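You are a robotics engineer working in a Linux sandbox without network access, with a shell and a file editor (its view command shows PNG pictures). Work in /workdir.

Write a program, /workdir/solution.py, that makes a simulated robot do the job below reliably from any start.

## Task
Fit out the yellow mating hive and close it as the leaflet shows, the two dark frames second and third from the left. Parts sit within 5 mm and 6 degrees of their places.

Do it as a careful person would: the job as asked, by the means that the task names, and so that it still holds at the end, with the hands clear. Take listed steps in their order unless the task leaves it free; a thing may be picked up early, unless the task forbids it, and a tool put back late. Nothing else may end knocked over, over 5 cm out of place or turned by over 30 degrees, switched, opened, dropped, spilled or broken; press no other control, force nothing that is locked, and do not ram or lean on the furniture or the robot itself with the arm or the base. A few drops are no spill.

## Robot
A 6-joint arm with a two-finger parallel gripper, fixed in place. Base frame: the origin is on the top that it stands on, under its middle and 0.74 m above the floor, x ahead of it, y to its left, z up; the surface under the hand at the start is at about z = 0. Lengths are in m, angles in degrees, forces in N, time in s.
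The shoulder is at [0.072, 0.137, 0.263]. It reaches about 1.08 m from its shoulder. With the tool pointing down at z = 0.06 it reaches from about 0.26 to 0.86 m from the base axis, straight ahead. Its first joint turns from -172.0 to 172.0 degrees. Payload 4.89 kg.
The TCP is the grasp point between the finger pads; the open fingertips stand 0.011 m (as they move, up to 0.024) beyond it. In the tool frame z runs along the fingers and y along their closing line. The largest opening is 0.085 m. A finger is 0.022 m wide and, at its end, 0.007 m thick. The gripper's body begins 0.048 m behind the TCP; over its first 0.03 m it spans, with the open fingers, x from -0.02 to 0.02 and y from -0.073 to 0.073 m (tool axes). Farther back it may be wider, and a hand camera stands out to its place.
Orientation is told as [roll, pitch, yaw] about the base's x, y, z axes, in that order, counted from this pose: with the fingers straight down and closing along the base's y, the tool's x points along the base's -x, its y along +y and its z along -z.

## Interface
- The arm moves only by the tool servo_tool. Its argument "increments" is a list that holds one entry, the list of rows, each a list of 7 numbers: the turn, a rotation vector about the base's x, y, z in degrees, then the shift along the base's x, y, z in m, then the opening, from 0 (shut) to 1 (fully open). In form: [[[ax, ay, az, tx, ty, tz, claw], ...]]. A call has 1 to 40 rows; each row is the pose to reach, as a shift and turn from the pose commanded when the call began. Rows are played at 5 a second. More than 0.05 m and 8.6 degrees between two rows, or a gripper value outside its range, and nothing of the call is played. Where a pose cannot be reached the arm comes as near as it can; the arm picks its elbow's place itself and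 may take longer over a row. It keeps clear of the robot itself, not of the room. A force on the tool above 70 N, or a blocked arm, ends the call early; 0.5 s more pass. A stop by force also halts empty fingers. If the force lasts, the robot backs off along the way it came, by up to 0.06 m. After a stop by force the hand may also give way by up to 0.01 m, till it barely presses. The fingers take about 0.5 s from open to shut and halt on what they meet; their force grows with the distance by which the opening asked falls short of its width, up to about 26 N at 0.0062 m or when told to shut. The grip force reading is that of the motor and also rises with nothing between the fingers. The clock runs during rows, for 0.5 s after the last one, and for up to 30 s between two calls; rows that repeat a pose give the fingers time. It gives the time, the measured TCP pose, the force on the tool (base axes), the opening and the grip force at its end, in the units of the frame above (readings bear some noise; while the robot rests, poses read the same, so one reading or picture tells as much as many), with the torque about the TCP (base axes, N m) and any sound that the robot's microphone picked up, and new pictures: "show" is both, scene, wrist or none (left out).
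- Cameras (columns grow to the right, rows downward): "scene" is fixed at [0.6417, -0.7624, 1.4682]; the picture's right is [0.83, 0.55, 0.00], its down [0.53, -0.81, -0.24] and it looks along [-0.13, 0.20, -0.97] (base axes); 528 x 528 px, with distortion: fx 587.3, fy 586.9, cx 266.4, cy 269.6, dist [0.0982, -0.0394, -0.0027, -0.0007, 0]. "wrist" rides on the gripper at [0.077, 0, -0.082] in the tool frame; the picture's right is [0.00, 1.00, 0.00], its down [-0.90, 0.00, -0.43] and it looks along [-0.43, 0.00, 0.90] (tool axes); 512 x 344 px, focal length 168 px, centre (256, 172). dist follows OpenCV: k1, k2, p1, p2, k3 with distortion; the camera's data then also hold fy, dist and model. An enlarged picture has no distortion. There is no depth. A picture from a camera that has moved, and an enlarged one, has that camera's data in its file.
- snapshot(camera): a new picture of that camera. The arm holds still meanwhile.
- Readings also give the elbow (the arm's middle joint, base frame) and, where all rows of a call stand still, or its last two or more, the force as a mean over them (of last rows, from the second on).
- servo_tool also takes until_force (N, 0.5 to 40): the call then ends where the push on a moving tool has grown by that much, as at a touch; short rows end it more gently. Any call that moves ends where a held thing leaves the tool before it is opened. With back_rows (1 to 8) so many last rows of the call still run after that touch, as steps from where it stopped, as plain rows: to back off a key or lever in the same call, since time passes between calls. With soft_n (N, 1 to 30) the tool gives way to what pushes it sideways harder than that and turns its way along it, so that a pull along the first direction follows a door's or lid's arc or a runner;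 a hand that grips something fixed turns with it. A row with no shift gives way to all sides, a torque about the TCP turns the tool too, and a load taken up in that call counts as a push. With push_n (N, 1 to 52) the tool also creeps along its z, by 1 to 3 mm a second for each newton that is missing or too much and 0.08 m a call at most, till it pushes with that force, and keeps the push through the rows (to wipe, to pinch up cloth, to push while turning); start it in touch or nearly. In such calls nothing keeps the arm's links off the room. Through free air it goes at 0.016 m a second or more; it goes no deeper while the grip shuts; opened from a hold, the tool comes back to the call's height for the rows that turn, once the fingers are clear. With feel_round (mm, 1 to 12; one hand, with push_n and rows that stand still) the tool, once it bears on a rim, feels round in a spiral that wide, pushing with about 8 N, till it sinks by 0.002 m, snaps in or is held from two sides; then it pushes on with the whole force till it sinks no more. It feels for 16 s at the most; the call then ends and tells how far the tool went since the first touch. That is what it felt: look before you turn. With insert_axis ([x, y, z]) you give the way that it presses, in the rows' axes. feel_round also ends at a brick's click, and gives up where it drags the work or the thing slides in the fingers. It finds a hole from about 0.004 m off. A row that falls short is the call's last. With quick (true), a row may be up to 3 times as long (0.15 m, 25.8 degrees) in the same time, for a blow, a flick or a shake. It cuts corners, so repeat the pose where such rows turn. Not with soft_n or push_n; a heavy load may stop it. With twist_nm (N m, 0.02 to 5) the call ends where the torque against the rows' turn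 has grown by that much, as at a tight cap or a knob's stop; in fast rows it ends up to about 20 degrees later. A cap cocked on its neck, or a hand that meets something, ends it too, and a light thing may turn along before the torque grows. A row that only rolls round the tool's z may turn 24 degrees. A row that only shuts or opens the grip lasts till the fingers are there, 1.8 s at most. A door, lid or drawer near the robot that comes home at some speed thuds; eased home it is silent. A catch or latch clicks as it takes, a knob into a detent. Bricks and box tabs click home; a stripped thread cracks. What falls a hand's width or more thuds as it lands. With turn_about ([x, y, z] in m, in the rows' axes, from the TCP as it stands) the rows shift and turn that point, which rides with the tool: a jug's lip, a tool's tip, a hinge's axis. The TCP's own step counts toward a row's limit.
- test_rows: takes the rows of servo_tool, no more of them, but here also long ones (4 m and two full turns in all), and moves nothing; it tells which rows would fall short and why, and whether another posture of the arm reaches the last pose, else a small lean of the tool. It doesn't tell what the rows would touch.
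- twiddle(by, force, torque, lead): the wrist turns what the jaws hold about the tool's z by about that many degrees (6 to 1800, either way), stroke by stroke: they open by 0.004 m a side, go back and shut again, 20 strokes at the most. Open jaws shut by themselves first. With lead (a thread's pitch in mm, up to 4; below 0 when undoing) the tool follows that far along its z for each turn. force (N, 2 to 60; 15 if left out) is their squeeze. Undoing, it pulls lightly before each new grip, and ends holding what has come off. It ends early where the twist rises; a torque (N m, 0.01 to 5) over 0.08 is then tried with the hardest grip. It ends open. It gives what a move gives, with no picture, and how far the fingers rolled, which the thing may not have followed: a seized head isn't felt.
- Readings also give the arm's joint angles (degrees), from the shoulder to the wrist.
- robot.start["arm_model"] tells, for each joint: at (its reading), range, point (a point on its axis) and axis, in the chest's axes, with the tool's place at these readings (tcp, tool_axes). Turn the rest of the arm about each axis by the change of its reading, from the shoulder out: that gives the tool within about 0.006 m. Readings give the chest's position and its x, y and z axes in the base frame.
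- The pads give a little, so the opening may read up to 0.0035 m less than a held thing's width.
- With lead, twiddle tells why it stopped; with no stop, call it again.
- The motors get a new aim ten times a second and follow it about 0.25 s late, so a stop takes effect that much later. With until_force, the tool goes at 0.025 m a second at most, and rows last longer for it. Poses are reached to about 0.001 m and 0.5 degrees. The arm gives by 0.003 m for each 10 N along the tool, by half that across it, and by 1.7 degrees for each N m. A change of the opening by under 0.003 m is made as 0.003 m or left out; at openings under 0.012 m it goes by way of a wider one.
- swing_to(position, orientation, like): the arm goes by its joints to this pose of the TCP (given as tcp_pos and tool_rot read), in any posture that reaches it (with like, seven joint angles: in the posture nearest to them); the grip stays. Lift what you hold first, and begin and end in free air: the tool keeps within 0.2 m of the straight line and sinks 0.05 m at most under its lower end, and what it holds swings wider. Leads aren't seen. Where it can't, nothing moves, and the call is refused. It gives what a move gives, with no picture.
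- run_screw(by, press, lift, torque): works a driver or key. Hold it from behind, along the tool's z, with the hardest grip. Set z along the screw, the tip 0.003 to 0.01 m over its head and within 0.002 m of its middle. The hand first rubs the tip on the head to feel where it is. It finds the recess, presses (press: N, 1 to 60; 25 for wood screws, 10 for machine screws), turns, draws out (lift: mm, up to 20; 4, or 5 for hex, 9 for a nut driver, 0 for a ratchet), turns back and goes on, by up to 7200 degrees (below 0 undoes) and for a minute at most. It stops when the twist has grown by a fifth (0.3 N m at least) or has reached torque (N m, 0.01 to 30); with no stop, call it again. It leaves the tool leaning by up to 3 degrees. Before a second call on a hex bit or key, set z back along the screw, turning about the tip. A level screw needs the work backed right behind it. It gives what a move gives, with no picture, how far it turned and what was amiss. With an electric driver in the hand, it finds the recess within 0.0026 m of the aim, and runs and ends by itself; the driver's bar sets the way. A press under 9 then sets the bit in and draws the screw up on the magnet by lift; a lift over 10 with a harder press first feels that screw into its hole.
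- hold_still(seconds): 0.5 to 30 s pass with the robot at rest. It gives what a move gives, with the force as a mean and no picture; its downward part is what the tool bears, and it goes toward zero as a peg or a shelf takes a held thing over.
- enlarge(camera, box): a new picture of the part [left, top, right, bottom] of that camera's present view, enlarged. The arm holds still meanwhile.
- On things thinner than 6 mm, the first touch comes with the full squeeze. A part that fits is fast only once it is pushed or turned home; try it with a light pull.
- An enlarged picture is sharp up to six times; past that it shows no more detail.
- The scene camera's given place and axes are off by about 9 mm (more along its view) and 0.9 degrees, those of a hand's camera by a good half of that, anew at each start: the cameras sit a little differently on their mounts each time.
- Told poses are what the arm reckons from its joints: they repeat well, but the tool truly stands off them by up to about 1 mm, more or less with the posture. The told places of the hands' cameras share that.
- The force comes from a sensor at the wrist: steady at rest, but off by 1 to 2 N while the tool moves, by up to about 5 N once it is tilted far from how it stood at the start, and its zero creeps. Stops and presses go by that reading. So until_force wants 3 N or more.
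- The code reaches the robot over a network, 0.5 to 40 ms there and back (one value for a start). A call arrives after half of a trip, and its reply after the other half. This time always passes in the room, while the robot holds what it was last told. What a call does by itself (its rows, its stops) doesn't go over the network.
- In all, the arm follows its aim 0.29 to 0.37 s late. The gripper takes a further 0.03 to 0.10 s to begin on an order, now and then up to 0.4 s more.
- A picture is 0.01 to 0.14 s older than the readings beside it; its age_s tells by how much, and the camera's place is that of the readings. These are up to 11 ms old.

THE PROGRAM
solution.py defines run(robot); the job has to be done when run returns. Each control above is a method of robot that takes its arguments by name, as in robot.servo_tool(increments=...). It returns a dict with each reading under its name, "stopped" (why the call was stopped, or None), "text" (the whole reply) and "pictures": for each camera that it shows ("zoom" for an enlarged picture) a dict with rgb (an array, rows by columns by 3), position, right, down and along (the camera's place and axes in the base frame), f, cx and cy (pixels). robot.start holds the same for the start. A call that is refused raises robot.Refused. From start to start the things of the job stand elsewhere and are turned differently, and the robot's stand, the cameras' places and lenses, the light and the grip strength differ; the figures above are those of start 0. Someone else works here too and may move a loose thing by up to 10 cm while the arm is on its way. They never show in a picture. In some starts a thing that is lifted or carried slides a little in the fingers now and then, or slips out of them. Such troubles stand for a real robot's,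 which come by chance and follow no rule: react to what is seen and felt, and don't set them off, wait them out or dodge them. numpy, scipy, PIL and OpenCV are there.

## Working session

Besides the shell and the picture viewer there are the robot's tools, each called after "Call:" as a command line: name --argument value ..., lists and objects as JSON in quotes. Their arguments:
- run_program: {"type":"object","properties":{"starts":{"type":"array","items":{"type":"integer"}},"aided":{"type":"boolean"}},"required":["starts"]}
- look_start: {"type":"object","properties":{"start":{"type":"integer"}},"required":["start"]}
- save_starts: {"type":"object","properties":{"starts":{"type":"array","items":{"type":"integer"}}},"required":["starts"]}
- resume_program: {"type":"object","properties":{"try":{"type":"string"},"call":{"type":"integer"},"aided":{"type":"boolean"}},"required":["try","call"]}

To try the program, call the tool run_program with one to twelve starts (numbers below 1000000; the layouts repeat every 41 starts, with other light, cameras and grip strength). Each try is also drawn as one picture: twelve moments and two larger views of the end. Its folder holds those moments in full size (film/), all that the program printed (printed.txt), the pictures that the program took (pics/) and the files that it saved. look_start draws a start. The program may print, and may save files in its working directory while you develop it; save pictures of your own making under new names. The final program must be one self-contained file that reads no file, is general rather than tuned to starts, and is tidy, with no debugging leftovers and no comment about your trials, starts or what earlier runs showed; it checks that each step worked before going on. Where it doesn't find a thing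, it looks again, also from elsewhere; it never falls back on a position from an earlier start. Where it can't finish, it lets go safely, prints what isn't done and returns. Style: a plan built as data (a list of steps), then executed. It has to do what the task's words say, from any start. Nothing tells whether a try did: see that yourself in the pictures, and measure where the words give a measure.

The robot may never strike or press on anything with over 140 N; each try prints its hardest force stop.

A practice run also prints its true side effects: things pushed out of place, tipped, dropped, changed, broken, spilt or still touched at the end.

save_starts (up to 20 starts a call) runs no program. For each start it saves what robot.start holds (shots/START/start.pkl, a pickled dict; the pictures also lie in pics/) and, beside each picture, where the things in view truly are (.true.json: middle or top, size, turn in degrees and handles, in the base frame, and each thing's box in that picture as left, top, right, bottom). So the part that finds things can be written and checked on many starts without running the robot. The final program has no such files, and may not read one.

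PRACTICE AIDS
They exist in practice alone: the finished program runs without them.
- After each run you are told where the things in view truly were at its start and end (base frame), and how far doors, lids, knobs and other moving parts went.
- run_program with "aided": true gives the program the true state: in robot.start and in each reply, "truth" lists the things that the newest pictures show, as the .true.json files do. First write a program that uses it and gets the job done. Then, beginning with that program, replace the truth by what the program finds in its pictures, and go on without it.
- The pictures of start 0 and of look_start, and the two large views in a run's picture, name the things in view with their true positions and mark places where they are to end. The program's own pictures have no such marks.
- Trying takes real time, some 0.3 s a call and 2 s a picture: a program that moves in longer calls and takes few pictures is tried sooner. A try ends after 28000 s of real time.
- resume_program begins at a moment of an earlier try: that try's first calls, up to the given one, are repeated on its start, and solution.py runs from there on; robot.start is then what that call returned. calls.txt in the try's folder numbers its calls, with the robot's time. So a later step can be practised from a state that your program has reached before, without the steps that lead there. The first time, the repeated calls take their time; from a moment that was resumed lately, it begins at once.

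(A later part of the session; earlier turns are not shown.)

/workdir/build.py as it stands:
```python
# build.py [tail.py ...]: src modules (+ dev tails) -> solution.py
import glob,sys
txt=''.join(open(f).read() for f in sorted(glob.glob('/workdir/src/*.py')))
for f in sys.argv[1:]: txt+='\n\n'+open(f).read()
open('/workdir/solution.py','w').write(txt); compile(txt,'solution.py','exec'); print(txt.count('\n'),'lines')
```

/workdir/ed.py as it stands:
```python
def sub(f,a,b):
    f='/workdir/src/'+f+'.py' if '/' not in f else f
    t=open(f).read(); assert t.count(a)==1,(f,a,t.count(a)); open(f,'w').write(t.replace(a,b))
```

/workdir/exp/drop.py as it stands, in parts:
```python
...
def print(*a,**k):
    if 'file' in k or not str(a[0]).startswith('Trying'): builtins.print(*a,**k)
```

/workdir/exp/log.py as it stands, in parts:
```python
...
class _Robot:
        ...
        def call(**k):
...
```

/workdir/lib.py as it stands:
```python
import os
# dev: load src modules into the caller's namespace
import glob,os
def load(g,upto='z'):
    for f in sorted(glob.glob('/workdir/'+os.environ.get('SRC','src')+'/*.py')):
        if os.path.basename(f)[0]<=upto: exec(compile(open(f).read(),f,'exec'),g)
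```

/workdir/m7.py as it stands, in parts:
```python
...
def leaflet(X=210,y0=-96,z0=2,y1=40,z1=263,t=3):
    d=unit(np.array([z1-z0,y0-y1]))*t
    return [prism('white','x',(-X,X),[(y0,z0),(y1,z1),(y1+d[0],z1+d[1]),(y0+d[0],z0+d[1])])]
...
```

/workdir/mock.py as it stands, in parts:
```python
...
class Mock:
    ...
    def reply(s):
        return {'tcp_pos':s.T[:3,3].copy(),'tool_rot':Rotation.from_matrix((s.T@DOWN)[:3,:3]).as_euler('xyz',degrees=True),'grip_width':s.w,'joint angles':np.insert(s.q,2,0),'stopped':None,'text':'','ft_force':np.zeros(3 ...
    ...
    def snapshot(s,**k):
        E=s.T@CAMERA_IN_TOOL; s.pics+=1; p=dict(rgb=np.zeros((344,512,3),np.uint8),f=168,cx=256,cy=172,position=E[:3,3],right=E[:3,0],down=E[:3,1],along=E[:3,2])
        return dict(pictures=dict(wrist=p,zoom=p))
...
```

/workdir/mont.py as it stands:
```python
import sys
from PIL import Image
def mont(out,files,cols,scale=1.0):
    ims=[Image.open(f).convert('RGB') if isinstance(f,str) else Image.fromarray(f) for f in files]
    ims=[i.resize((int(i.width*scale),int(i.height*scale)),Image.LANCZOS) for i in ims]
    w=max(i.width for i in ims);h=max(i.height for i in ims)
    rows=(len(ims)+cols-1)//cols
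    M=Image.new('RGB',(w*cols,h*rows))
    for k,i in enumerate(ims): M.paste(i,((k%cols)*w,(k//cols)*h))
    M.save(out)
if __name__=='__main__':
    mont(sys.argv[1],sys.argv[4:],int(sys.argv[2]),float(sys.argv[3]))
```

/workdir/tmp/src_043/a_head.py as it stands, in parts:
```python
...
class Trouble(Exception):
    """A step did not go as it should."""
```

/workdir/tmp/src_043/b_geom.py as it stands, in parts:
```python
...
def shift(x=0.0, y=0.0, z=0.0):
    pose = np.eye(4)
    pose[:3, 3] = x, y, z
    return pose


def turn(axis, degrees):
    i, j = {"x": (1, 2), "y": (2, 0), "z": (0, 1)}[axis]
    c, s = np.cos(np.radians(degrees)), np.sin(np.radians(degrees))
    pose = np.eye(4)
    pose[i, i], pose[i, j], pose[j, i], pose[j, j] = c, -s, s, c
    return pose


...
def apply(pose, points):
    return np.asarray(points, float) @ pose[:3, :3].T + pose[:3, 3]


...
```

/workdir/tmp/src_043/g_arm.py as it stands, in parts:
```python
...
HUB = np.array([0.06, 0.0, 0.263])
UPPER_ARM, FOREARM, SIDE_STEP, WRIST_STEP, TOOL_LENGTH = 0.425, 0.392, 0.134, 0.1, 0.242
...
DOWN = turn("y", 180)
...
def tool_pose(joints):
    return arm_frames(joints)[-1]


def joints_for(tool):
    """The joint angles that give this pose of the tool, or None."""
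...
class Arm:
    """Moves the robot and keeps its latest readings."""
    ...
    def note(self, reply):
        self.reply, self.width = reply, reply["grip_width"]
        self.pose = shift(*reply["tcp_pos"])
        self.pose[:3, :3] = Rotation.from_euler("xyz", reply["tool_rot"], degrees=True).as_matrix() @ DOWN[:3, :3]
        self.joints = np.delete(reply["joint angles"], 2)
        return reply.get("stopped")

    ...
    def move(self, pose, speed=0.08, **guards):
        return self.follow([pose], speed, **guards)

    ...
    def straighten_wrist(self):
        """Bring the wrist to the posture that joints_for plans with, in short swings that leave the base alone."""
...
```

```bash
cd /workdir && cat ed.py && cat > tmp/e83.py <<'EOF'
import sys; sys.path.insert(0,'/workdir')
from ed import sub
sub('g_arm', '''POST_TURN = -95  # beyond this turn of the base, the arm comes near the post on its stand
''', '''POST_TURN = -95  # beyond this turn of the base, the arm comes near the post on its stand
POST_STOP = 139  # at this turn of the base, the post is in the way of the shoulder itself
''')
sub('g_arm', '''    def straighten_wrist(self):
        """Bring the wrist to the posture that joints_for plans with, in short swings that leave the base alone."""
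        if self.joints[4] > 0:
            return
        for joints in np.linspace(self.joints, joints_for(self.pose), 6)[1:]:
            pose = tool_pose(joints)
            orientation = Rotation.from_matrix((pose @ DOWN)[:3, :3]).as_euler("xyz", degrees=True)
            self.note(self.call("swing_to", position=pose[:3, 3].tolist(), orientation=orientation.tolist(),
                                like=np.insert(joints, 2, 0).tolist()))
''', '''    def change_posture(self, goal):
        """Go to these joint angles in short swings, which unlike rows can pass from one posture to another."""
        for joints in np.linspace(self.joints, goal, 6)[1:]:
            pose = tool_pose(joints)
            orientation = Rotation.from_matrix((pose @ DOWN)[:3, :3]).as_euler("xyz", degrees=True)
            if self.note(self.call("swing_to", position=pose[:3, 3].tolist(), orientation=orientation.tolist(),
                                   like=np.insert(joints, 2, 0).tolist())):
                break
        if np.abs(self.joints - goal).max() > 10:
            raise Trouble("the arm did not come into its working posture")

    def face_table(self):
        """If the arm reaches over backwards, stand it up and turn its base round. The tool keeps its orientation."""
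        base, lift, bend, tip, lean, roll = self.joints
        if base > POST_STOP:
            raise Trouble("the arm's shoulder stands behind the post and cannot turn past it")
        if abs(base) > 90:
            forward = np.clip(base, -85, 85)
            for to_base, to_lift, to_bend in ((base, -45, 50), (forward, -45, 50), (forward, 0, 80)):
                to_tip = tip + to_lift - lift + to_bend - bend
                self.change_posture([to_base, to_lift, to_bend, to_tip, lean, roll + to_base - base])
''')
sub('j_find', '''def survey(bench):
    """Look over the table from high up. The base stays still, as its shoulder might sweep the leaflet."""
    arm = bench.arm
    ready = arm.pose.copy()
    ready[:3, 3] = apply(shift(*HUB) @ turn("z", arm.joints[0]), (0.42, SIDE_STEP, 0.21))
    arm.move(ready, 0.15)
    arm.straighten_wrist()
''', '''def get_ready(bench):
    """Raise the hand, and bring the arm to the posture that joints_for plans with."""
    arm = bench.arm
    arm.face_table()
    ready = arm.pose.copy()
    ready[:3, 3] = apply(shift(*HUB) @ turn("z", arm.joints[0]), (0.42, SIDE_STEP, 0.21))
    arm.move(ready, 0.15)
    if arm.joints[4] < 0:
        arm.change_posture(joints_for(ready))


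def survey(bench):
    """Look over the table from high up. The base stays still, as its shoulder might sweep the leaflet."""
''')
sub('z_main', '''    ("find the hive and its parts", survey),
''', '''    ("bring the arm to its working posture", get_ready),
    ("find the hive and its parts", survey),
''')
EOF
python tmp/e83.py; python build.py; cat exp/log.py; cat src/l_hands.py
```

```text
def sub(f,a,b):
    f='/workdir/src/'+f+'.py' if '/' not in f else f
    t=open(f).read(); assert t.count(a)==1,(f,a,t.count(a)); open(f,'w').write(t.replace(a,b))
2038 lines
# ---- dev tail: logging
import pickle as _pk, time as _tm, traceback as _tb
_KN={'mating hive body':'hive','pale wax frame':'pale frame','dark comb frame':'dark frame','bee candy block':'candy block','entrance slide':'entrance slide','hive feeder':'feeder','queen excluder':'excluder','crown board':'crown board','queen cage':'queen cage','feed hole cork':'cork','hive roof':'roof','mating hive leaflet':'leaflet'}
class _D: n=0; t=0.0; truth={}; views=[]; states=[]; t0=_tm.time(); f=None; bench=None; gains=None; resume=None; stop=None; last=None; cap=4000
def _log(*a):
    print('%4d %5.0f %5.0f'%(_D.n,_D.t,_tm.time()-_D.t0),*a,file=_D.f,flush=True)
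def _f(a,k=1,p=1): return '['+' '.join(('%.'+str(p)+'f')%(x*k) for x in np.ravel(a))+']'
def _note_truth(r):
    new={}
    for t in r.get('truth') or []:
        if t['name'] in _KN and 'centre' in t: new.setdefault(_KN[t['name']],[]).append(t)
    if r.get('pictures') or _D.n==0:
        for n,ts in new.items():
            old=[o for o in _D.truth.get(n,[]) if all(np.linalg.norm(np.subtract(o['centre'],t['centre']))>0.01 for t in ts)]
            for t in ts:
                t['n']=_D.n; b=_D.bench
                if b and _D.truth.get(n) and not (b.load and b.load.name==n):
                    o=min(_D.truth[n],key=lambda o:np.linalg.norm(np.subtract(o['centre'],t['centre']))); d=np.subtract(t['centre'],o['centre'])
                    if np.linalg.norm(d)>0.004 and _D.last!=n: _log(' MOVED',n,_f(d,1e3,0),'yaw',o.get('yaw'),t.get('yaw'),'tilt',t.get('tilt'),'since',o['n'])
            _D.truth[n]=(ts+old)[:KINDS[n].count+(KINDS[n].count>1)]
def _err(thing,pose=None):
    pose=thing.pose if pose is None else pose
    ts=_D.truth.get(thing.name)
    if not ts or pose is None: return ''
    m=apply(pose,thing.shape.middle); t=min(ts,key=lambda t:np.linalg.norm(m-t['centre']))
    per=360/thing.kind.turns
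    dy=(heading(pose[:3,0])-t.get('yaw',np.nan)+per/2)%per-per/2
    return 'err%s%s dyaw %.1f tilt %.1f/%.1f'%('' if t['n']>=_D.n-1 else '(old)',_f(m-t['centre'],1e3),dy if thing.kind.turns<3 else 0,angle_between(pose[:3,2],(0,0,1)),t.get('tilt',np.nan))
class _Robot:
    def __init__(s,r): s.r=r; s.start=r.start; s.Refused=r.Refused; _note_truth(r.start)
    def __getattr__(s,name):
        def call(**k):
            _D.n+=1
            if _tm.time()-_D.t0>_D.cap: raise RuntimeError('dev time cap')
            r=getattr(s.r,name)(**k); _D.t=r.get('time',_D.t); _note_truth(r)
            if name=='servo_tool':
                rows=np.array(k['increments'][0]); g={a:b for a,b in k.items() if a!='increments'}
                odd=[l for l in r['text'].split('\n') if not l.startswith('stopped') and any(w in l.lower() for w in ('sound','heard','leant','short','left the','slid','thud','click'))]
                _log('   servo',len(rows),_f(rows[-1,3:6],1e3,0),g or '','z %.1f'%(r['tcp_pos'][2]*1e3),'F',_f(r['ft_force']),'w %.1f g %.0f'%(r['grip_width']*1e3,r['grasp_force']),'STOP '+str(r['stopped']) if r.get('stopped') else '',*odd)
            return r
        return call
def _wrap(name,after=None,before=None,owner=None):
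    old=getattr(owner,name) if owner else globals()[name]
    def new(*a,**k):
        if before: before(*a,**k)
        t=_tm.time(); r=old(*a,**k)
        if after: after(r,_tm.time()-t,*a,**k)
        return r
    if owner: setattr(owner,name,new)
    else: globals()[name]=new
def _state(b):
    return dict(n=_D.n,things=[(t.name,t.pose,t.seat) for t in b.things],homes=[t.home for t in b.things],called=[b.things.index(t) for t in b.called],corr=b.camera.correction.copy(),gains=_D.gains,home=b.leaflet_home,opening=b.arm.opening,
                load=b.things.index(b.load) if b.load else None,load_pose=b.load_pose,load_width=b.load_width,tool=b.arm.pose,joints=b.arm.joints,width=b.arm.width,focal=b.camera.focal)
def _pic(v,dt,b,*a,**k):
    v.id=len(_D.views)
    _D.views.append(dict(png=cv2.imencode('.png',v.rgb)[1],f=v.focal,centre=v.centre,mount=v.mount,state=_state(b),truth={n:list(t) for n,t in _D.truth.items()}))
    _log('  pic',v.id,'zoom %.1f'%(v.focal/b.camera.focal),'eye',_f(v.mount[:3,3],1e3,0))
_wrap('picture',_pic,owner=Bench)
_wrap('make_palette',lambda r,dt,g:setattr(_D,'gains',g))
_Q=[]
_wrap('judge',lambda r,dt,*a,**k:_Q.append(r.quality))
_wrap('recognise',lambda r,dt,b,t,views,*a,**k:_log(' recognise',t.name,[v.id for v in views],r,'q',_f(_Q[:1]+sorted(_Q[1:])[::-1][:3],1,2),_f(t.middle,1e3,0) if t.pose is not None else None,_err(t),'%.0fs'%dt),lambda *a,**k:_Q.clear())
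_F=[]
_wrap('fit',lambda r,dt,*a,**k:_F.append(r.quality))
_wrap('study_load',lambda r,dt,b,views:_log(' load',b.load.name,[v.id for v in views],'q',_f(_F[:1]+sorted(_F[1:])[::-1][:1],1,2),'moved',_f(apply(b.load_pose,b.load.shape.middle)-apply(_D.lp,b.load.shape.middle),1e3),_f(rotation_between(_D.lp,b.load_pose)),_err(b.load,b.arm.pose@b.load_pose)),lambda b,v:(_F.clear(),setattr(_D,'lp',b.load_pose)))
_wrap('calibrate',lambda r,dt,b,*v:_log(' calibrate',_f(b.camera.correction[:3],1e3),_f(np.degrees(b.camera.correction[3:]),1,2),_err(b.hive)))
def _tr(r,dt,b,t,spot):
    c,tr=r; sl=lambda T:angle_between(T[:3,2],(0,0,-1))
    _log(' transfer',c.name,'to',tr.spot.base and tr.spot.base.name,'final' if tr.spot.way is spot.way else 'REST','cost %.1f lean %d,%d width %.1f open %.1f rise %d drop %d'%(tr.cost,sl(c.pose@tr.grip.pose),sl(tr.spot.goal@tr.grip.pose),tr.grip.width*1e3,tr.opening*1e3,tr.rise*1e3,tr.drop*1e3),'grip',_f(tr.grip.pose[:3,3],1e3),'%.0fs'%dt)
_wrap('next_transfer',_tr)
_wrap('take',None,lambda b,t,*a:setattr(_D,'last',t.name))
for _n in ('take','set_down','line_up','let_go','recover','locate','carry_leaflet','look_hive_over'):
    _wrap(_n,None,lambda b,*a,_n=_n,**k:_log(' >',_n,getattr(a[0],'name','') if a else ''))
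_wrap('sits_well',lambda r,dt,b,t,tol:_log(' sits_well',t.name,r,'q',_f(_Q[-1:],1,2),'off',_f(t.error(t.spot.goal)[0],1e3),'%.1f'%t.error(t.spot.goal)[1],_err(t)))
_ti=Trouble.__init__
Trouble.__init__=lambda s,*a:(_ti(s,*a),_log(' TROUBLE',*a) if 'does not stay' not in a[0] else None)[0]
def run(robot):
    _D.f=open('log.txt','w'); robot=_Robot(robot); first=0
    if _D.resume:
        S=_pk.loads(_D.resume); robot.start=dict(robot.start,pictures=dict(wrist=dict(rgb=np.zeros((344,512,3)),f=S['focal']))); _D.n=S['n']; first=S['step']
    b=_D.bench=Bench(robot)
    if _D.resume:
        for t,(n,p,s) in zip(b.things,S['things']): t.pose,t.seat=p,s
        for t,h in zip(b.things,S['homes']): t.home=h
        for i,st in zip(S['called'],[s for s in PLAN if s[1].__name__=='install']): b.things[i].spot=Spot(b.first(st[3]),*st[4:]); b.called.append(b.things[i])
        b.redraw_hive()
        b.camera.correction=S['corr']; b.camera.palette=make_palette(S['gains']); b.leaflet_home=S['home']; b.arm.opening=S['opening']
    def marked(i,st):
        def act(b,*a):
            if _D.stop is not None and i>=_D.stop and i<len(PLAN): raise Trouble('dev stop')
            _D.states.append(dict(_state(b),step=i)); _log('STEP',i,st[0]); globals()[st[1].__name__](b,*a)
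        return (st[0],act,*st[2:])
    try:
        done=execute(b,[marked(i,s) for i,s in enumerate(PLAN)][first:])
        if execute(b,[marked(i+len(PLAN),s) for i,s in enumerate(TIDY_UP)]) and done: print('ALL DONE')
    except Exception: print(_tb.format_exc()[-900:])
    finally:
        _pk.dump((_D.views,_D.states),open('log.pkl','wb')); print('calls',_D.n,'pics',len(_D.views),'robot s %.0f real s %.0f'%(_D.t,_tm.time()-_D.t0))


# ---------------------------------------------------------------- taking and setting down

TOUCH = 4.0
# Where a part catches: shifts in mm, across and along the closing line, and a swing about it.
NUDGES = [(0, 0, 0), (0, 0, 0), (2.5, 0, 0), (-2.5, 0, 0), (0, 0, 4), (0, 0, -4), (0, 2, 0), (0, -2, 0)]


def go_to(bench, tool):
    joints = joints_for(tool)
    if joints is None or not bench.travel(joints):
        raise Trouble("no free way was found for the arm")


def holds(bench, width):
    return max(width - 0.005, 0.001) < bench.arm.width < width + 0.003


def confirm(bench, thing):
    """See that a part is still in its place. One picture does not outweigh two close looks that agree."""
    planned, seen_twice = thing.pose, thing.doubted is not None and thing.is_at(thing.doubted, 4)
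    thing.doubted = None
    if not (recognise(bench, thing, [bench.picture(thing.corners(0.03))]) and thing.is_at(planned, 6)):
        if not seen_twice:
            thing.doubted = planned
            raise Trouble(f"the {thing.name} is not where it was")
        thing.pose = planned


def take(bench, thing, transfer):
    """Look once more from just above, reach in by feel, shut the fingers and lift."""
    arm, grip, planned = bench.arm, transfer.grip, thing.pose
    arm.opening = transfer.opening
    thing.tried_grips.append((planned @ grip.pose)[:3, 2])
    go_to(bench, backed_off(planned @ grip.pose)[-1])
    confirm(bench, thing)
    tool = nearest_twin(thing, thing.pose, planned) @ grip.pose
    stopped = arm.follow(backed_off(tool)[::-4], 0.022, until_force=TOUCH)
    if stopped and np.linalg.norm((arm.pose - tool)[:3, 3]) > 0.003:
        raise Trouble(f"the hand met something on its way to the {thing.name}")
    arm.set_fingers(0)
    if not holds(bench, grip.width):
        raise Trouble(f"the fingers missed the {thing.name}")
    bench.load, bench.load_pose, bench.load_width = thing, inverse(grip.pose), grip.width
    if arm.move(shift(z=transfer.rise) @ arm.pose, 0.022, until_force=12) or not holds(bench, grip.width):
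        raise Trouble(f"the {thing.name} did not come up")


def nearest_twin(thing, pose, like):
    """The pose, turned as near to `like` as the thing's symmetry allows."""
    if thing.kind.turns > 2:
        return pose @ turn("z", heading((inverse(pose) @ like)[:3, 0]))
    return min(thing.twins(pose), key=lambda twin: np.linalg.norm(rotation_between(twin, like)))


def study_load(bench, views):
    """See how the part sits between the fingers. It may have slid down, and the lopsided slide may have swung."""
    tool, load = bench.arm.pose, bench.load
    leeway = (0.3, 0.3, 0.6, 0.1, 1.0 if load.shape is SLIDE else 0.1, 0.1)
    best, *slid = [fit(load.shape, shift(z=-sag) @ tool @ bench.load_pose, views, leeway, 0.002, bench.bodies(), tool)
                   for sag in (0, 0.004, 0.008)]
    best = preferred(best, best_of(slid), 1.1)
    if best.quality > 0.3 * load.kind.plain:
        bench.load_pose = inverse(tool) @ best.pose


def line_up(bench, spot):
    """Hold the load over the spot, and see both in the same pictures."""
    arm, load = bench.arm, bench.load
    for _ in range(4):
        hover = spot.poses()[0] @ inverse(bench.load_pose)
        go_to(bench, vantage(bench, hover, spot.base))
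        here = apply(arm.pose @ bench.load_pose, load.shape.corners)
        views = [bench.picture(np.vstack([here, apply(spot.goal, load.shape.corners)]))]
        if spot.base is not None:
            views.append(bench.picture(bench.hive.corners(0.01)))
        study_load(bench, views)
        if spot.base is not None:
            if not recognise(bench, bench.hive, views):
                raise Trouble("the hive is not where it was")
            if spot.base is not bench.hive:
                spot.base.pose = judge(bench, spot.base, spot.base.pose, views, 0.002).pose
        better = spot.poses()[0] @ inverse(bench.load_pose)
        if np.linalg.norm((better - hover)[:3, 3]) < 0.006 and np.linalg.norm(rotation_between(better, hover)) < 4:
            return
    raise Trouble(f"the {load.name} could not be lined up")


def vantage(bench, hover, base):
    """The hover pose, or one beside it if the load would hide the hive."""
    if base is None or bench.load.shape.radius < 0.1 or joints_for(hover) is None:
        return hover
    room, rim = Room(bench.bodies()), apply(bench.hive.pose, HIVE.wire[HIVE.wire[:, 2] > 0.09][::5])
    options = [shift(*apply(turn("z", azimuth), (aside, 0, 0.05))) @ hover
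               for aside in (0.12, 0.16, 0.2, 0.25) for azimuth in range(0, 360, 30)]
    options.sort(key=lambda tool: np.linalg.norm((tool - hover)[:3, 3]) - min(bench.sight_of(rim, tool), 0.7) / 2)
    return next((tool for tool in options if joints_for(tool) is not None
                 and np.abs(joints_for(tool) - joints_for(hover)).max() < 60
                 and room.lets_turn(bench.arm.joints[0], joints_for(tool)[0])
                 and room.clearance(joints_for(tool), bench.carried()) > 0.02), hover)


def set_down(bench, transfer, nudges=NUDGES):
    """Lower the load by feel till it sits on its spot; where it catches, lift it and line it up anew."""
    arm, thing, spot = bench.arm, bench.load, transfer.spot
    for across, along, swing in nudges:
        line_up(bench, spot)
        grip = Grip(inverse(bench.load_pose), bench.load_width, 0)
        cost, drop = place_cost(bench, Room(bench.bodies()), grip, spot)
        if cost == np.inf and np.linalg.norm((grip.pose - transfer.grip.pose)[:3, 3]) > 0.003:
            raise Trouble(f"the {thing.name} has shifted too far in the hand")
        drop = drop if cost < np.inf else transfer.drop
        tools = [pose @ grip.pose @ turn("y", swing) for pose in spot.poses(drop)]
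        aside = apply(turn("z", heading(tools[-1][:3, 1]) - 90), (across, along, 0)) * MM
        tools = [shift(*aside) @ tool for tool in tools[:-1]] + [shift(*aside / 2) @ tools[-1]]
        if np.linalg.norm((arm.pose - tools[0])[:3, 3]) > 0.012:
            go_to(bench, tools[0])
        stopped = (arm.follow([*tools[:-1], shift(z=0.006) @ tools[-1]], 0.012, until_force=TOUCH)
                   or arm.move(shift(z=0 if drop else -0.003) @ tools[-1], 0.006, until_force=TOUCH))
        if not holds(bench, bench.load_width):
            raise Trouble(f"the {thing.name} slipped out")
        leeway = 0.003 + (spot.fall * MM - drop if spot.base is None else 0)
        if not stopped or arm.pose[2, 3] - tools[-1][2, 3] < leeway:
            let_go(bench)
            thing.pose = spot.goal
            return
        arm.follow([tool for tool in tools[::-1] if tool[2, 3] > arm.pose[2, 3]] or tools[:1], 0.03)
    raise Trouble(f"the {thing.name} would not go into its place")


def let_go(bench):
    """Open the fingers and draw back. A finger under a frame's lug first slides off its end, so as not to drag it."""
    arm, thing, tool = bench.arm, bench.load, inverse(bench.load_pose)
    thing.pose, bench.load = arm.pose @ bench.load_pose, None
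    arm.set_fingers(bench.load_width + LET_GO)
    if thing.name in HANGING and abs(tool[2, 1]) > 0.9 and thing.pose[2, 2] > 0.5:
        arm.move(shift(*np.copysign(0.018, tool[1, 3]) * thing.pose[:3, 1]) @ arm.pose, 0.015, until_force=TOUCH)
    back_away(bench)


def back_away(bench):
    """Draw the hand back along its fingers, or upward where that is out of reach."""
    arm = bench.arm
    ways = [backed_off(arm.pose)[-1], shift(z=STAND_OFF) @ arm.pose, shift(z=STAND_OFF / 2) @ arm.pose]
    arm.move(next((tool for tool in ways if joints_for(tool) is not None), arm.pose), 0.025, until_force=8)


def put_aside(bench):
    """Set the load down where it came from or at another safe place; failing that, lower it by feel where it is."""
    arm, thing = bench.arm, bench.load
    room, grip = Room(bench.bodies()), Grip(inverse(bench.load_pose), bench.load_width, 0)
    spots = rests(bench, thing) + free_spots(bench, thing, thing.kind.lying, 2)
    if lowest(thing.shape, thing.pose) < thing.kind.floor + 0.015:
        spots.insert(0, Spot(None, thing.pose, [(0, 0, 100)]))
    rated = ((spot, *place_cost(bench, room, grip, spot)) for spot in spots)
    for spot, cost, drop in itertools.islice((option for option in rated if option[1] < 6), 3):
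        with contextlib.suppress(Trouble):
            return set_down(bench, Transfer(cost, grip, None, None, spot, drop), NUDGES[:2])
        if not holds(bench, bench.load_width):
            return None
    arm.move(shift(z=-lowest(thing.shape, arm.pose @ bench.load_pose)) @ arm.pose, 0.015, until_force=TOUCH)
    return let_go(bench)


def recover(bench):
    """After trouble: put down what is still held, note where it fell if it is not, and get the hand clear."""
    arm = bench.arm
    if bench.load is not None and holds(bench, bench.load_width):
        put_aside(bench)
    if bench.load is not None:
        thing, pose = bench.load, arm.pose @ bench.load_pose
        thing.pose, bench.load = shift(z=thing.kind.floor - lowest(thing.shape, pose)) @ pose, None
    elif arm.opening < arm.width:
        arm.set_fingers(arm.width + LET_GO)
    if Room(bench.bodies()).clearance(arm.joints, bench.carried()) < 0.02:
        back_away(bench)


def sits_well(bench, thing, tolerance):
    """Check in the pictures that a part that was let go is on its spot, within so many mm and degrees."""
    spot, views = thing.spot, [bench.picture(thing.corners(0.03))]
    for last in (False, True):
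        match = judge(bench, thing, spot.goal, views, 0.004, level=True)
        thing.pose = match.pose
        distance, angle = thing.error(spot.goal)
        if match.quality > (0.4 if last else 0.65) and distance < tolerance * MM and angle < tolerance + 1:
            return True
        if not last:
            views += bench.look_at(np.vstack([thing.corners(), bench.hive.corners()]), 2, bench.things, views)
            recognise(bench, bench.hive, views[1:])
    return False


def look_hive_over(bench):
    """A feeder or crown board that has been knocked out of its place counts as loose again, with what it holds."""
    views = locate(bench, bench.hive, 3)
    for taker in [thing for thing in bench.riders(bench.hive) if thing.name in TAKERS][:1]:
        if recognise(bench, taker, views, span=0.04):
            if taker.is_at(taker.spot.goal, 5):
                bench.seat(taker)
            else:
                print(f"The {taker.name} has been knocked out of its place.")
                bench.unseat([thing for thing in bench.called if taker in (thing, thing.spot.base)])


def advance(bench, thing, tolerance):
    """Make one move that brings a part nearer to its spot, and seat it once it is there."""
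    if thing.error(thing.spot.goal)[0] < 0.006 and sits_well(bench, thing, tolerance):
        bench.seat(thing)
        return
    carried, transfer = next_transfer(bench, thing, thing.spot)
    if carried is not thing:
        locate(bench, carried)
    take(bench, carried, transfer)
    set_down(bench, transfer)
    if carried is thing and transfer.spot.way is thing.spot.way and sits_well(bench, thing, 4):
        bench.seat(thing)


def fit_in(bench):
    """Bring the parts that are due to their spots, trying again after trouble."""
    troubles, tries = [], itertools.count()
    while bench.due():
        if next(tries) == 12:
            raise Trouble(f"the {bench.due()[0].name} does not stay in its place")
        try:
            if troubles:
                look_hive_over(bench)
                look_round(bench, bench.due()[-1])
            for thing in bench.due()[::-1]:
                locate(bench, thing, 2 + (thing.shape is SLIDE))
            advance(bench, bench.due()[0], min(6, 4 + len(troubles)))
        except Trouble as trouble:
            recover(bench)
            troubles.append(str(trouble))
            if troubles.count(str(trouble)) == 4:
                raise
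            print(f"Trying again: {trouble}.")


def install(bench, name, base, *place):
    """Bring the handiest part of that name to its place."""
    spot = Spot(bench.first(base), *place)
    loose = [thing for thing in bench.loose() if thing.name == name]
    costs = [getattr(len(loose) > 1 and best_transfer(bench, one, one.pose, [spot]), "cost", np.inf) for one in loose]
    bench.called.append(loose[np.argmin(costs)])
    bench.called[-1].spot = spot
    fit_in(bench)


def inspect(bench):
    look_hive_over(bench)
    fit_in(bench)
```

```bash
cd /workdir && cat > exp/fold.py <<'EOF'
# ---- dev tail: first fold the arm over backwards, then run as usual
_run0 = run
def run(robot):
    arm = Arm(robot); flip = arm.joints[0] > -50
    arm.change_posture([arm.joints[0], 0, 80, 80, 90, arm.joints[0]])
    arm.change_posture([-85, 0, 80, 80, 90, -85])
    tip, lean, roll = (180, -90, 180) if flip else (0, 90, 0)
    if flip: arm.change_posture([-85, 0, 80, 260, -90, 95])
    for b, l, e in ((-85, -45, 50), (-162, -45, 50), (-162, -88, 62)):
        arm.change_posture([b, l, e, l + e + tip, lean, b + roll])
    print('folded', arm.joints, arm.pose[:3, 3])
    robot.snapshot(camera='scene')
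    class R:
        Refused = robot.Refused
        start = dict(robot.start, **{k: v for k, v in arm.reply.items() if k not in ('pictures', 'truth')})
        def __getattr__(s, n): return getattr(robot, n)
    _run0(R())
EOF
python build.py exp/log.py exp/fold.py
```

```text
2157 lines
```

Call:
run_program --starts '[94,13]' --aided true

```text
start 94: the program ran to its end; ended at 957 s after 395 calls; force stops 0; side effects: none; picture: runs/054_start94/film.png
truly, at the start (base frame, m): mating hive body middle [0.605, -0.009, 0.059], turned -58.0 degrees; pale wax frame middle [0.257, -0.281, 0.06], turned 45.0 degrees; dark comb frame middle [0.384, -0.153, 0.06], turned 45.0 degrees; dark comb frame middle [0.289, -0.249, 0.06], turned 45.0 degrees; pale wax frame middle [0.352, -0.185, 0.06], turned 45.0 degrees; pale wax frame middle [0.416, -0.121, 0.06], turned 45.0 degrees; bee candy block middle [0.756, 0.116, 0.053], turned 163.0 degrees; bee candy block middle [0.787, 0.246, 0.053], turned -19.0 degrees; entrance slide middle [0.827, 0.168, 0.014], turned 30.0 degrees; hive feeder middle [0.688, 0.177, 0.056], turned 40.0 degrees; queen excluder middle [0.32, -0.217, 0.057], turned 45.0 degrees; crown board middle [0.89, 0.109, 0.019], turned 40.0 degrees; queen cage middle [0.836, 0.268, 0.037], turned -99.0 degrees; feed hole cork middle [0.846, 0.341, 0.019], turned -4.0 degrees; hive roof middle [0.443, -0.377, 0.038], turned 51.0 degrees; frame board middle [0.4, -0.265, 0.049], turned 45.0 degrees
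truly, at the end (base frame, m): mating hive body middle [0.606, -0.01, 0.059], turned -58.0 degrees; pale wax frame middle [0.636, -0.023, 0.068], turned 122.0 degrees; dark comb frame middle [0.587, 0.057, 0.068], turned 122.0 degrees; dark comb frame middle [0.603, 0.03, 0.068], turned 122.0 degrees; pale wax frame middle [0.62, 0.004, 0.068], turned 122.0 degrees; pale wax frame middle [0.571, 0.083, 0.068], turned 122.0 degrees; queen excluder middle [0.653, -0.048, 0.065], turned 122.0 degrees; crown board middle [0.621, 0.001, 0.124], turned -58.0 degrees; queen cage middle [0.593, 0.044, 0.106], turned -160.0 degrees; feed hole cork middle [0.669, -0.076, 0.124], turned -63.0 degrees; hive roof middle [0.62, 0.0, 0.131], turned 122.0 degrees
folded [-162.   -88.    61.9  -26.    90.  -162.1] [0.5737 0.0258 0.3883]
Trying again: the dark frame is not where it was.
ALL DONE
calls 369 pics 127 robot s 957 real s 1844

start 13: the program ran to its end; ended at 1404 s after 638 calls; force stops 0; side effects: none; picture: runs/054_start13/film.png
truly, at the start (base frame, m): mating hive body middle [0.691, -0.029, 0.059], turned 137.0 degrees; pale wax frame middle [0.278, -0.258, 0.06], turned 46.0 degrees; dark comb frame middle [0.402, -0.128, 0.06], turned 46.0 degrees; dark comb frame middle [0.309, -0.226, 0.06], turned 46.0 degrees; pale wax frame middle [0.371, -0.161, 0.06], turned 46.0 degrees; pale wax frame middle [0.433, -0.096, 0.06], turned 46.0 degrees; bee candy block middle [0.767, 0.273, 0.053], turned 45.0 degrees; bee candy block middle [0.714, 0.263, 0.053], turned 35.0 degrees; entrance slide middle [0.86, 0.283, 0.014], turned -45.0 degrees; hive feeder middle [0.787, 0.166, 0.056], turned -144.0 degrees; queen excluder middle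 [0.34, -0.193, 0.057], turned 46.0 degrees; crown board middle [0.998, 0.199, 0.019], turned 35.0 degrees; queen cage middle [0.831, 0.231, 0.037], turned 88.0 degrees; feed hole cork middle [0.882, 0.405, 0.019], turned 90.0 degrees; hive roof middle [0.547, -0.247, 0.039], turned 55.0 degrees; frame board middle [0.42, -0.239, 0.049], turned 46.0 degrees
truly, at the end (base frame, m): mating hive body middle [0.691, -0.028, 0.059], turned 137.0 degrees; pale wax frame middle [0.682, -0.046, 0.068], turned 137.0 degrees; pale wax frame middle [0.75, -0.108, 0.068], turned 137.0 degrees; pale wax frame middle [0.658, -0.025, 0.068], turned 137.0 degrees; entrance slide middle [0.757, -0.008, 0.038], turned 137.0 degrees; queen excluder middle [0.636, -0.004, 0.065], turned 137.0 degrees; crown board middle [0.679, -0.043, 0.124], turned -43.0 degrees; queen cage middle [0.831, 0.231, 0.037], turned 88.0 degrees; feed hole cork middle [0.58, 0.182, 0.011], turned 90.0 degrees; hive roof middle [0.547, -0.247, 0.039], turned 55.0 degrees; mating hive leaflet middle [0.396, 0.407, 0.133], turned 44.0 degrees
folded [-162.   -87.9   61.8  154.   -89.9   18.2] [0.764  0.0875 0.3884]
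Trying again: the cork would not go into its place.
Trying again: the cork would not go into its place.
Trying again: the cork would not go into its place.
Stopped: the cork would not go into its place. Not done: put the cork in the big hole; hang the queen cage in the small hole; put the roof on.
calls 607 pics 193 robot s 1404 real s 2764
```

```bash
cd /workdir && python build.py && grep -n "crown\|STEP\|parts board" runs/054_start13/log.txt | cut -c1-220 | head -70; cat dv.py | head -60
```

```text
2038 lines
1:   0     0    56 STEP 0 bring the arm to its working posture
3:  21    63   103 STEP 1 find the hive and its parts
26:  37    84   175  recognise crown board [0, 1, 2, 3, 4, 5, 6, 7] True q [0.81 0.82 0.77 0.76] [998 199 21] err[-0.5 0.4 1.6] dyaw 179.9 tilt 0.0/0.0 3s
27:  37    84   177  recognise parts board [0, 1, 2, 3, 4, 5, 6, 7] False q [0.32 0.36 0.36 0.35] None  2s
35:  37    84   228 STEP 2 make room for the arm
64:  59   168   366 STEP 3 take stock
81:  73   201   428  recognise crown board [18, 19, 20] True q [0.88 0.85] [998 199 19] err[-0.4 -0.4 0.4] dyaw 179.6 tilt 0.0/0.0 0s
82:  73   201   430  recognise parts board [18, 19, 20] True q [0.44 1.11 1.11 1.10] [879 215 26]  2s
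102:  79   219   472 STEP 4 put the entrance slide in its guides
165: 120   335   702 STEP 5 stand the feeder at the right end
195: 138   380   796 STEP 6 put a candy block in the feeder's front half
226: 157   436   915 STEP 7 put a candy block in the feeder's back half
257: 176   484  1001 STEP 8 see that the feeder has kept its place
269: 183   497  1022 STEP 9 hang the excluder beside the feeder
299: 201   546  1110 STEP 10 hang a dark frame second from the left
329: 219   591  1186 STEP 11 hang a dark frame third from the left
359: 237   637  1267 STEP 12 hang a pale frame first from the left
389: 255   688  1353 STEP 13 hang a pale frame fourth from the left
420: 274   739  1442 STEP 14 hang a pale frame fifth from the left
451: 293   788  1531 STEP 15 lay the crown board on, its big hole over the feeder
452: 293   788  1531  > locate crown board
457: 297   795  1540  recognise crown board [94, 95] True q [1.00] [998 199 19] err[-0.3 -0.1 -0.3] dyaw 179.6 tilt 0.0/0.0 0s
458: 297   795  1540  transfer crown board to hive final cost 1.1 lean 12,12 width 16.0 open 40.0 rise 30 drop 0 grip [5.1 0.0 36.4] 0s
459: 297   795  1540  > take crown board
462: 299   798  1544  recognise crown board [96] True q [0.90] [997 199 19] err[-1.1 -0.0 -0.4] dyaw 179.5 tilt 0.1/0.0 0s
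471: 305   811  1567  load crown board [97, 98] q [0.48 0.46] moved [-0.2 -0.2 -0.1] [0.0 -0.1 0.1] err[-1.0 1.7 -0.8] dyaw -179.9 tilt 0.2/0.0
480: 311   825  1592  sits_well crown board True q [0.94] off [0.9] 0.0 err[-0.3 -0.3 -0.4] dyaw -179.8 tilt 0.1/0.0
481: 311   825  1592 STEP 16 put the cork in the big hole
488: 315   834  1605  transfer cork to crown board final cost 1.8 lean 12,11 width 32.0 open 56.0 rise 30 drop 0 grip [-1.4 -2.5 34.4] 3s
593: 383   965  1872  recognise crown board [120, 121, 122] True q [0.88] [678 -44 123] err[-0.3 -1.0 -0.7] dyaw -179.7 tilt 0.2/0.0 0s
600: 387   974  1888  transfer cork to crown board final cost 1.8 lean 12,11 width 32.0 open 56.0 rise 30 drop 0 grip [-2.5 1.4 34.4] 3s
704: 454  1101  2133  recognise crown board [143, 144, 145] True q [0.86] [678 -44 124] err[-0.0 -1.2 -0.4] dyaw -179.8 tilt 0.1/0.0 0s
711: 458  1111  2146  transfer cork to crown board final cost 0.9 lean 0,0 width 32.0 open 56.0 rise 30 drop 0 grip [-0.0 0.0 32.7] 2s
814: 524  1240  2384  recognise crown board [166, 167, 168] True q [0.83] [678 -44 124] err[-0.8 -1.0 -0.5] dyaw -179.7 tilt 0.1/0.0 0s
821: 528  1249  2402  transfer cork to crown board final cost 1.7 lean 11,12 width 32.0 open 56.0 rise 30 drop 0 grip [2.9 0.0 34.4] 5s
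915: 588  1357  2640 STEP 19 put down what is still held
917: 588  1357  2640 STEP 20 put the leaflet back
942: 606  1401  2760 STEP 21 take the hand clear
# dev helpers on top of src
import lib,pickle,glob,json,time,sys; lib.load(globals())
from mont import mont
np.set_printoptions(precision=3,suppress=True,linewidth=160)
NAMES={'mating hive body':HIVE,'pale wax frame':PALE_FRAME,'dark comb frame':DARK_FRAME,'bee candy block':CANDY,'entrance slide':SLIDE,'hive feeder':FEEDER,'queen excluder':EXCLUDER,'crown board':CROWN,'queen cage':CAGE,'feed hole cork':CORK,'hive roof':ROOF,'mating hive leaflet':LEAFLET}
def tpose(t):
    sh=NAMES[t['name']]
    return shift(*t['centre'])@turn('z',t['yaw'])@turn('x',t['tilt'] if 'slide' in t['name'] else 0)@shift(*-sh.middle)
def tool(l):
    T=shift(*l['tcp']); T[:3,:3]=Rotation.from_euler('xyz',l['rot'],degrees=True).as_matrix()@np.diag([-1.,1,-1]); return T
def getviews(s,cam):
    L=pickle.load(open(f'runs/007_start{s}/log.pkl','rb'))
    V=[]
    for l in L[2:]:
        v=View(l['pic'],cam,[(hand(l['width']),tool(l))]); v.tag=l['tag']; v.truth=l['truth']; V.append(v)
    cam.balance(V[:3])
    tr=[t for t in L[0]['truth'] if t['name'] in NAMES]
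    for l in L[1:]:
        for n in NAMES:
            a=[t for t in l['truth'] if t['name']==n]
            if len(a)>sum(t['name']==n for t in tr): tr=[t for t in tr if t['name']!=n]+a
    return V,tr
def overlay(v,bodies,k=2,crop=None):
    im=cv2.resize(v.rgb,None,fx=k,fy=k,interpolation=cv2.INTER_CUBIC)
    for i,(sh,T) in enumerate(bodies):
        P=visible_edges(v,sh,T,[b for j,b in enumerate(bodies) if j!=i])[0]
        for q in v.project(apply(T,P)): cv2.circle(im,tuple(np.round(((q+0.5)*k-0.5)*8).astype(int)),7,(0,255,255),-1,cv2.LINE_AA,3)
    return im
def labels(v,bodies,st=2):
    U,W=np.meshgrid(np.arange(0,v.size[0],st),np.arange(0,v.size[1],st)); px=np.column_stack([U.ravel(),W.ravel()])
    rays=unit(np.column_stack([(px-v.centre)/v.focal,np.ones(len(px))]))@v.pose[:3,:3].T; o=v.pose[:3,3]
    best=np.full(len(px),np.inf); lab=np.full(len(px),-1); who=np.full(len(px),-1); up=np.zeros(len(px))
    for i,(sh,T) in enumerate(list(bodies)+v.foreground):
        near=np.where(np.linalg.norm(np.cross(rays,apply(T,sh.middle)-o),axis=1)<sh.radius)[0]
        for a in range(0,len(near),5000):
            n=near[a:a+5000]; r,f=sh.cast(apply(inverse(T),o),rays[n]@T[:3,:3]); ok=r<best[n]
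            best[n[ok]]=r[ok]; lab[n[ok]]=sh.colours[f[ok]]; who[n[ok]]=i; up[n[ok]]=sh.planes[f[ok],:3]@T[2,:3]
    G=o+rays*(-o[2]/np.minimum(rays[:,2],-1e-6))[:,None]
    return lab.reshape(U.shape),who.reshape(U.shape),up.reshape(U.shape),G.reshape(*U.shape,3),v.rgb[::st,::st]
import re
def survey(s,run='011'):
    L,tr=pickle.load(open(f'runs/{run}_start{s}/log.pkl','rb')); cam=Camera(L[0]["pic"])
    V=[View(l['pic'],cam,[(hand(0.085),l['tool']),(STAND,np.eye(4)),(UPPER_LIMB,arm_frames(l['q'])[1])]) for l in L]; cam.balance(V)
    return V,[t for t in tr if t['name'] in NAMES],L
KN={'mating hive body':'hive','pale wax frame':'pale frame','dark comb frame':'dark frame','bee candy block':'candy block','entrance slide':'entrance slide','hive feeder':'feeder','queen excluder':'excluder','crown board':'crown board','queen cage':'queen cage','feed hole cork':'cork','hive roof':'roof','mating hive leaflet':'leaflet'}
def truth_bench(s):
    st=pickle.load(open(f'shots/{s}/start.pkl','rb'))
    class Rb: start=st
    b=Bench(Rb()); T=json.load(open(glob.glob(f'shots/{s}/pics/*scene.true.json')[0])); T=T if isinstance(T,list) else T['things']
    for t in T:
        if t['name'] in KN:
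            th=[x for x in b.things if x.name==KN[t['name']] and x.pose is None][0]; th.pose=tpose(t)
    ex=b.first('excluder').pose; b.first('frame rack').pose=shift(*ex[:2,3])@turn('z',heading(ex[:3,0]))@shift(0.0225)
    # board: guess from the parts that stand on it
    on=[x.middle[:2] for x in b.things if x.name in('feeder','candy block','queen cage','crown board')]
    a=45 if s not in(0,8) else 0
    b.first('parts board').pose=shift(*(np.mean(on,0)+[0.02,0]))@turn('z',a); b.first('parts board').shape=Shape([box("dark", (-149, 149), (-159.6, 159.6), (0, 8))])
    return b
_runs={}; __all__=None; del __all__
def runlog(run):
```

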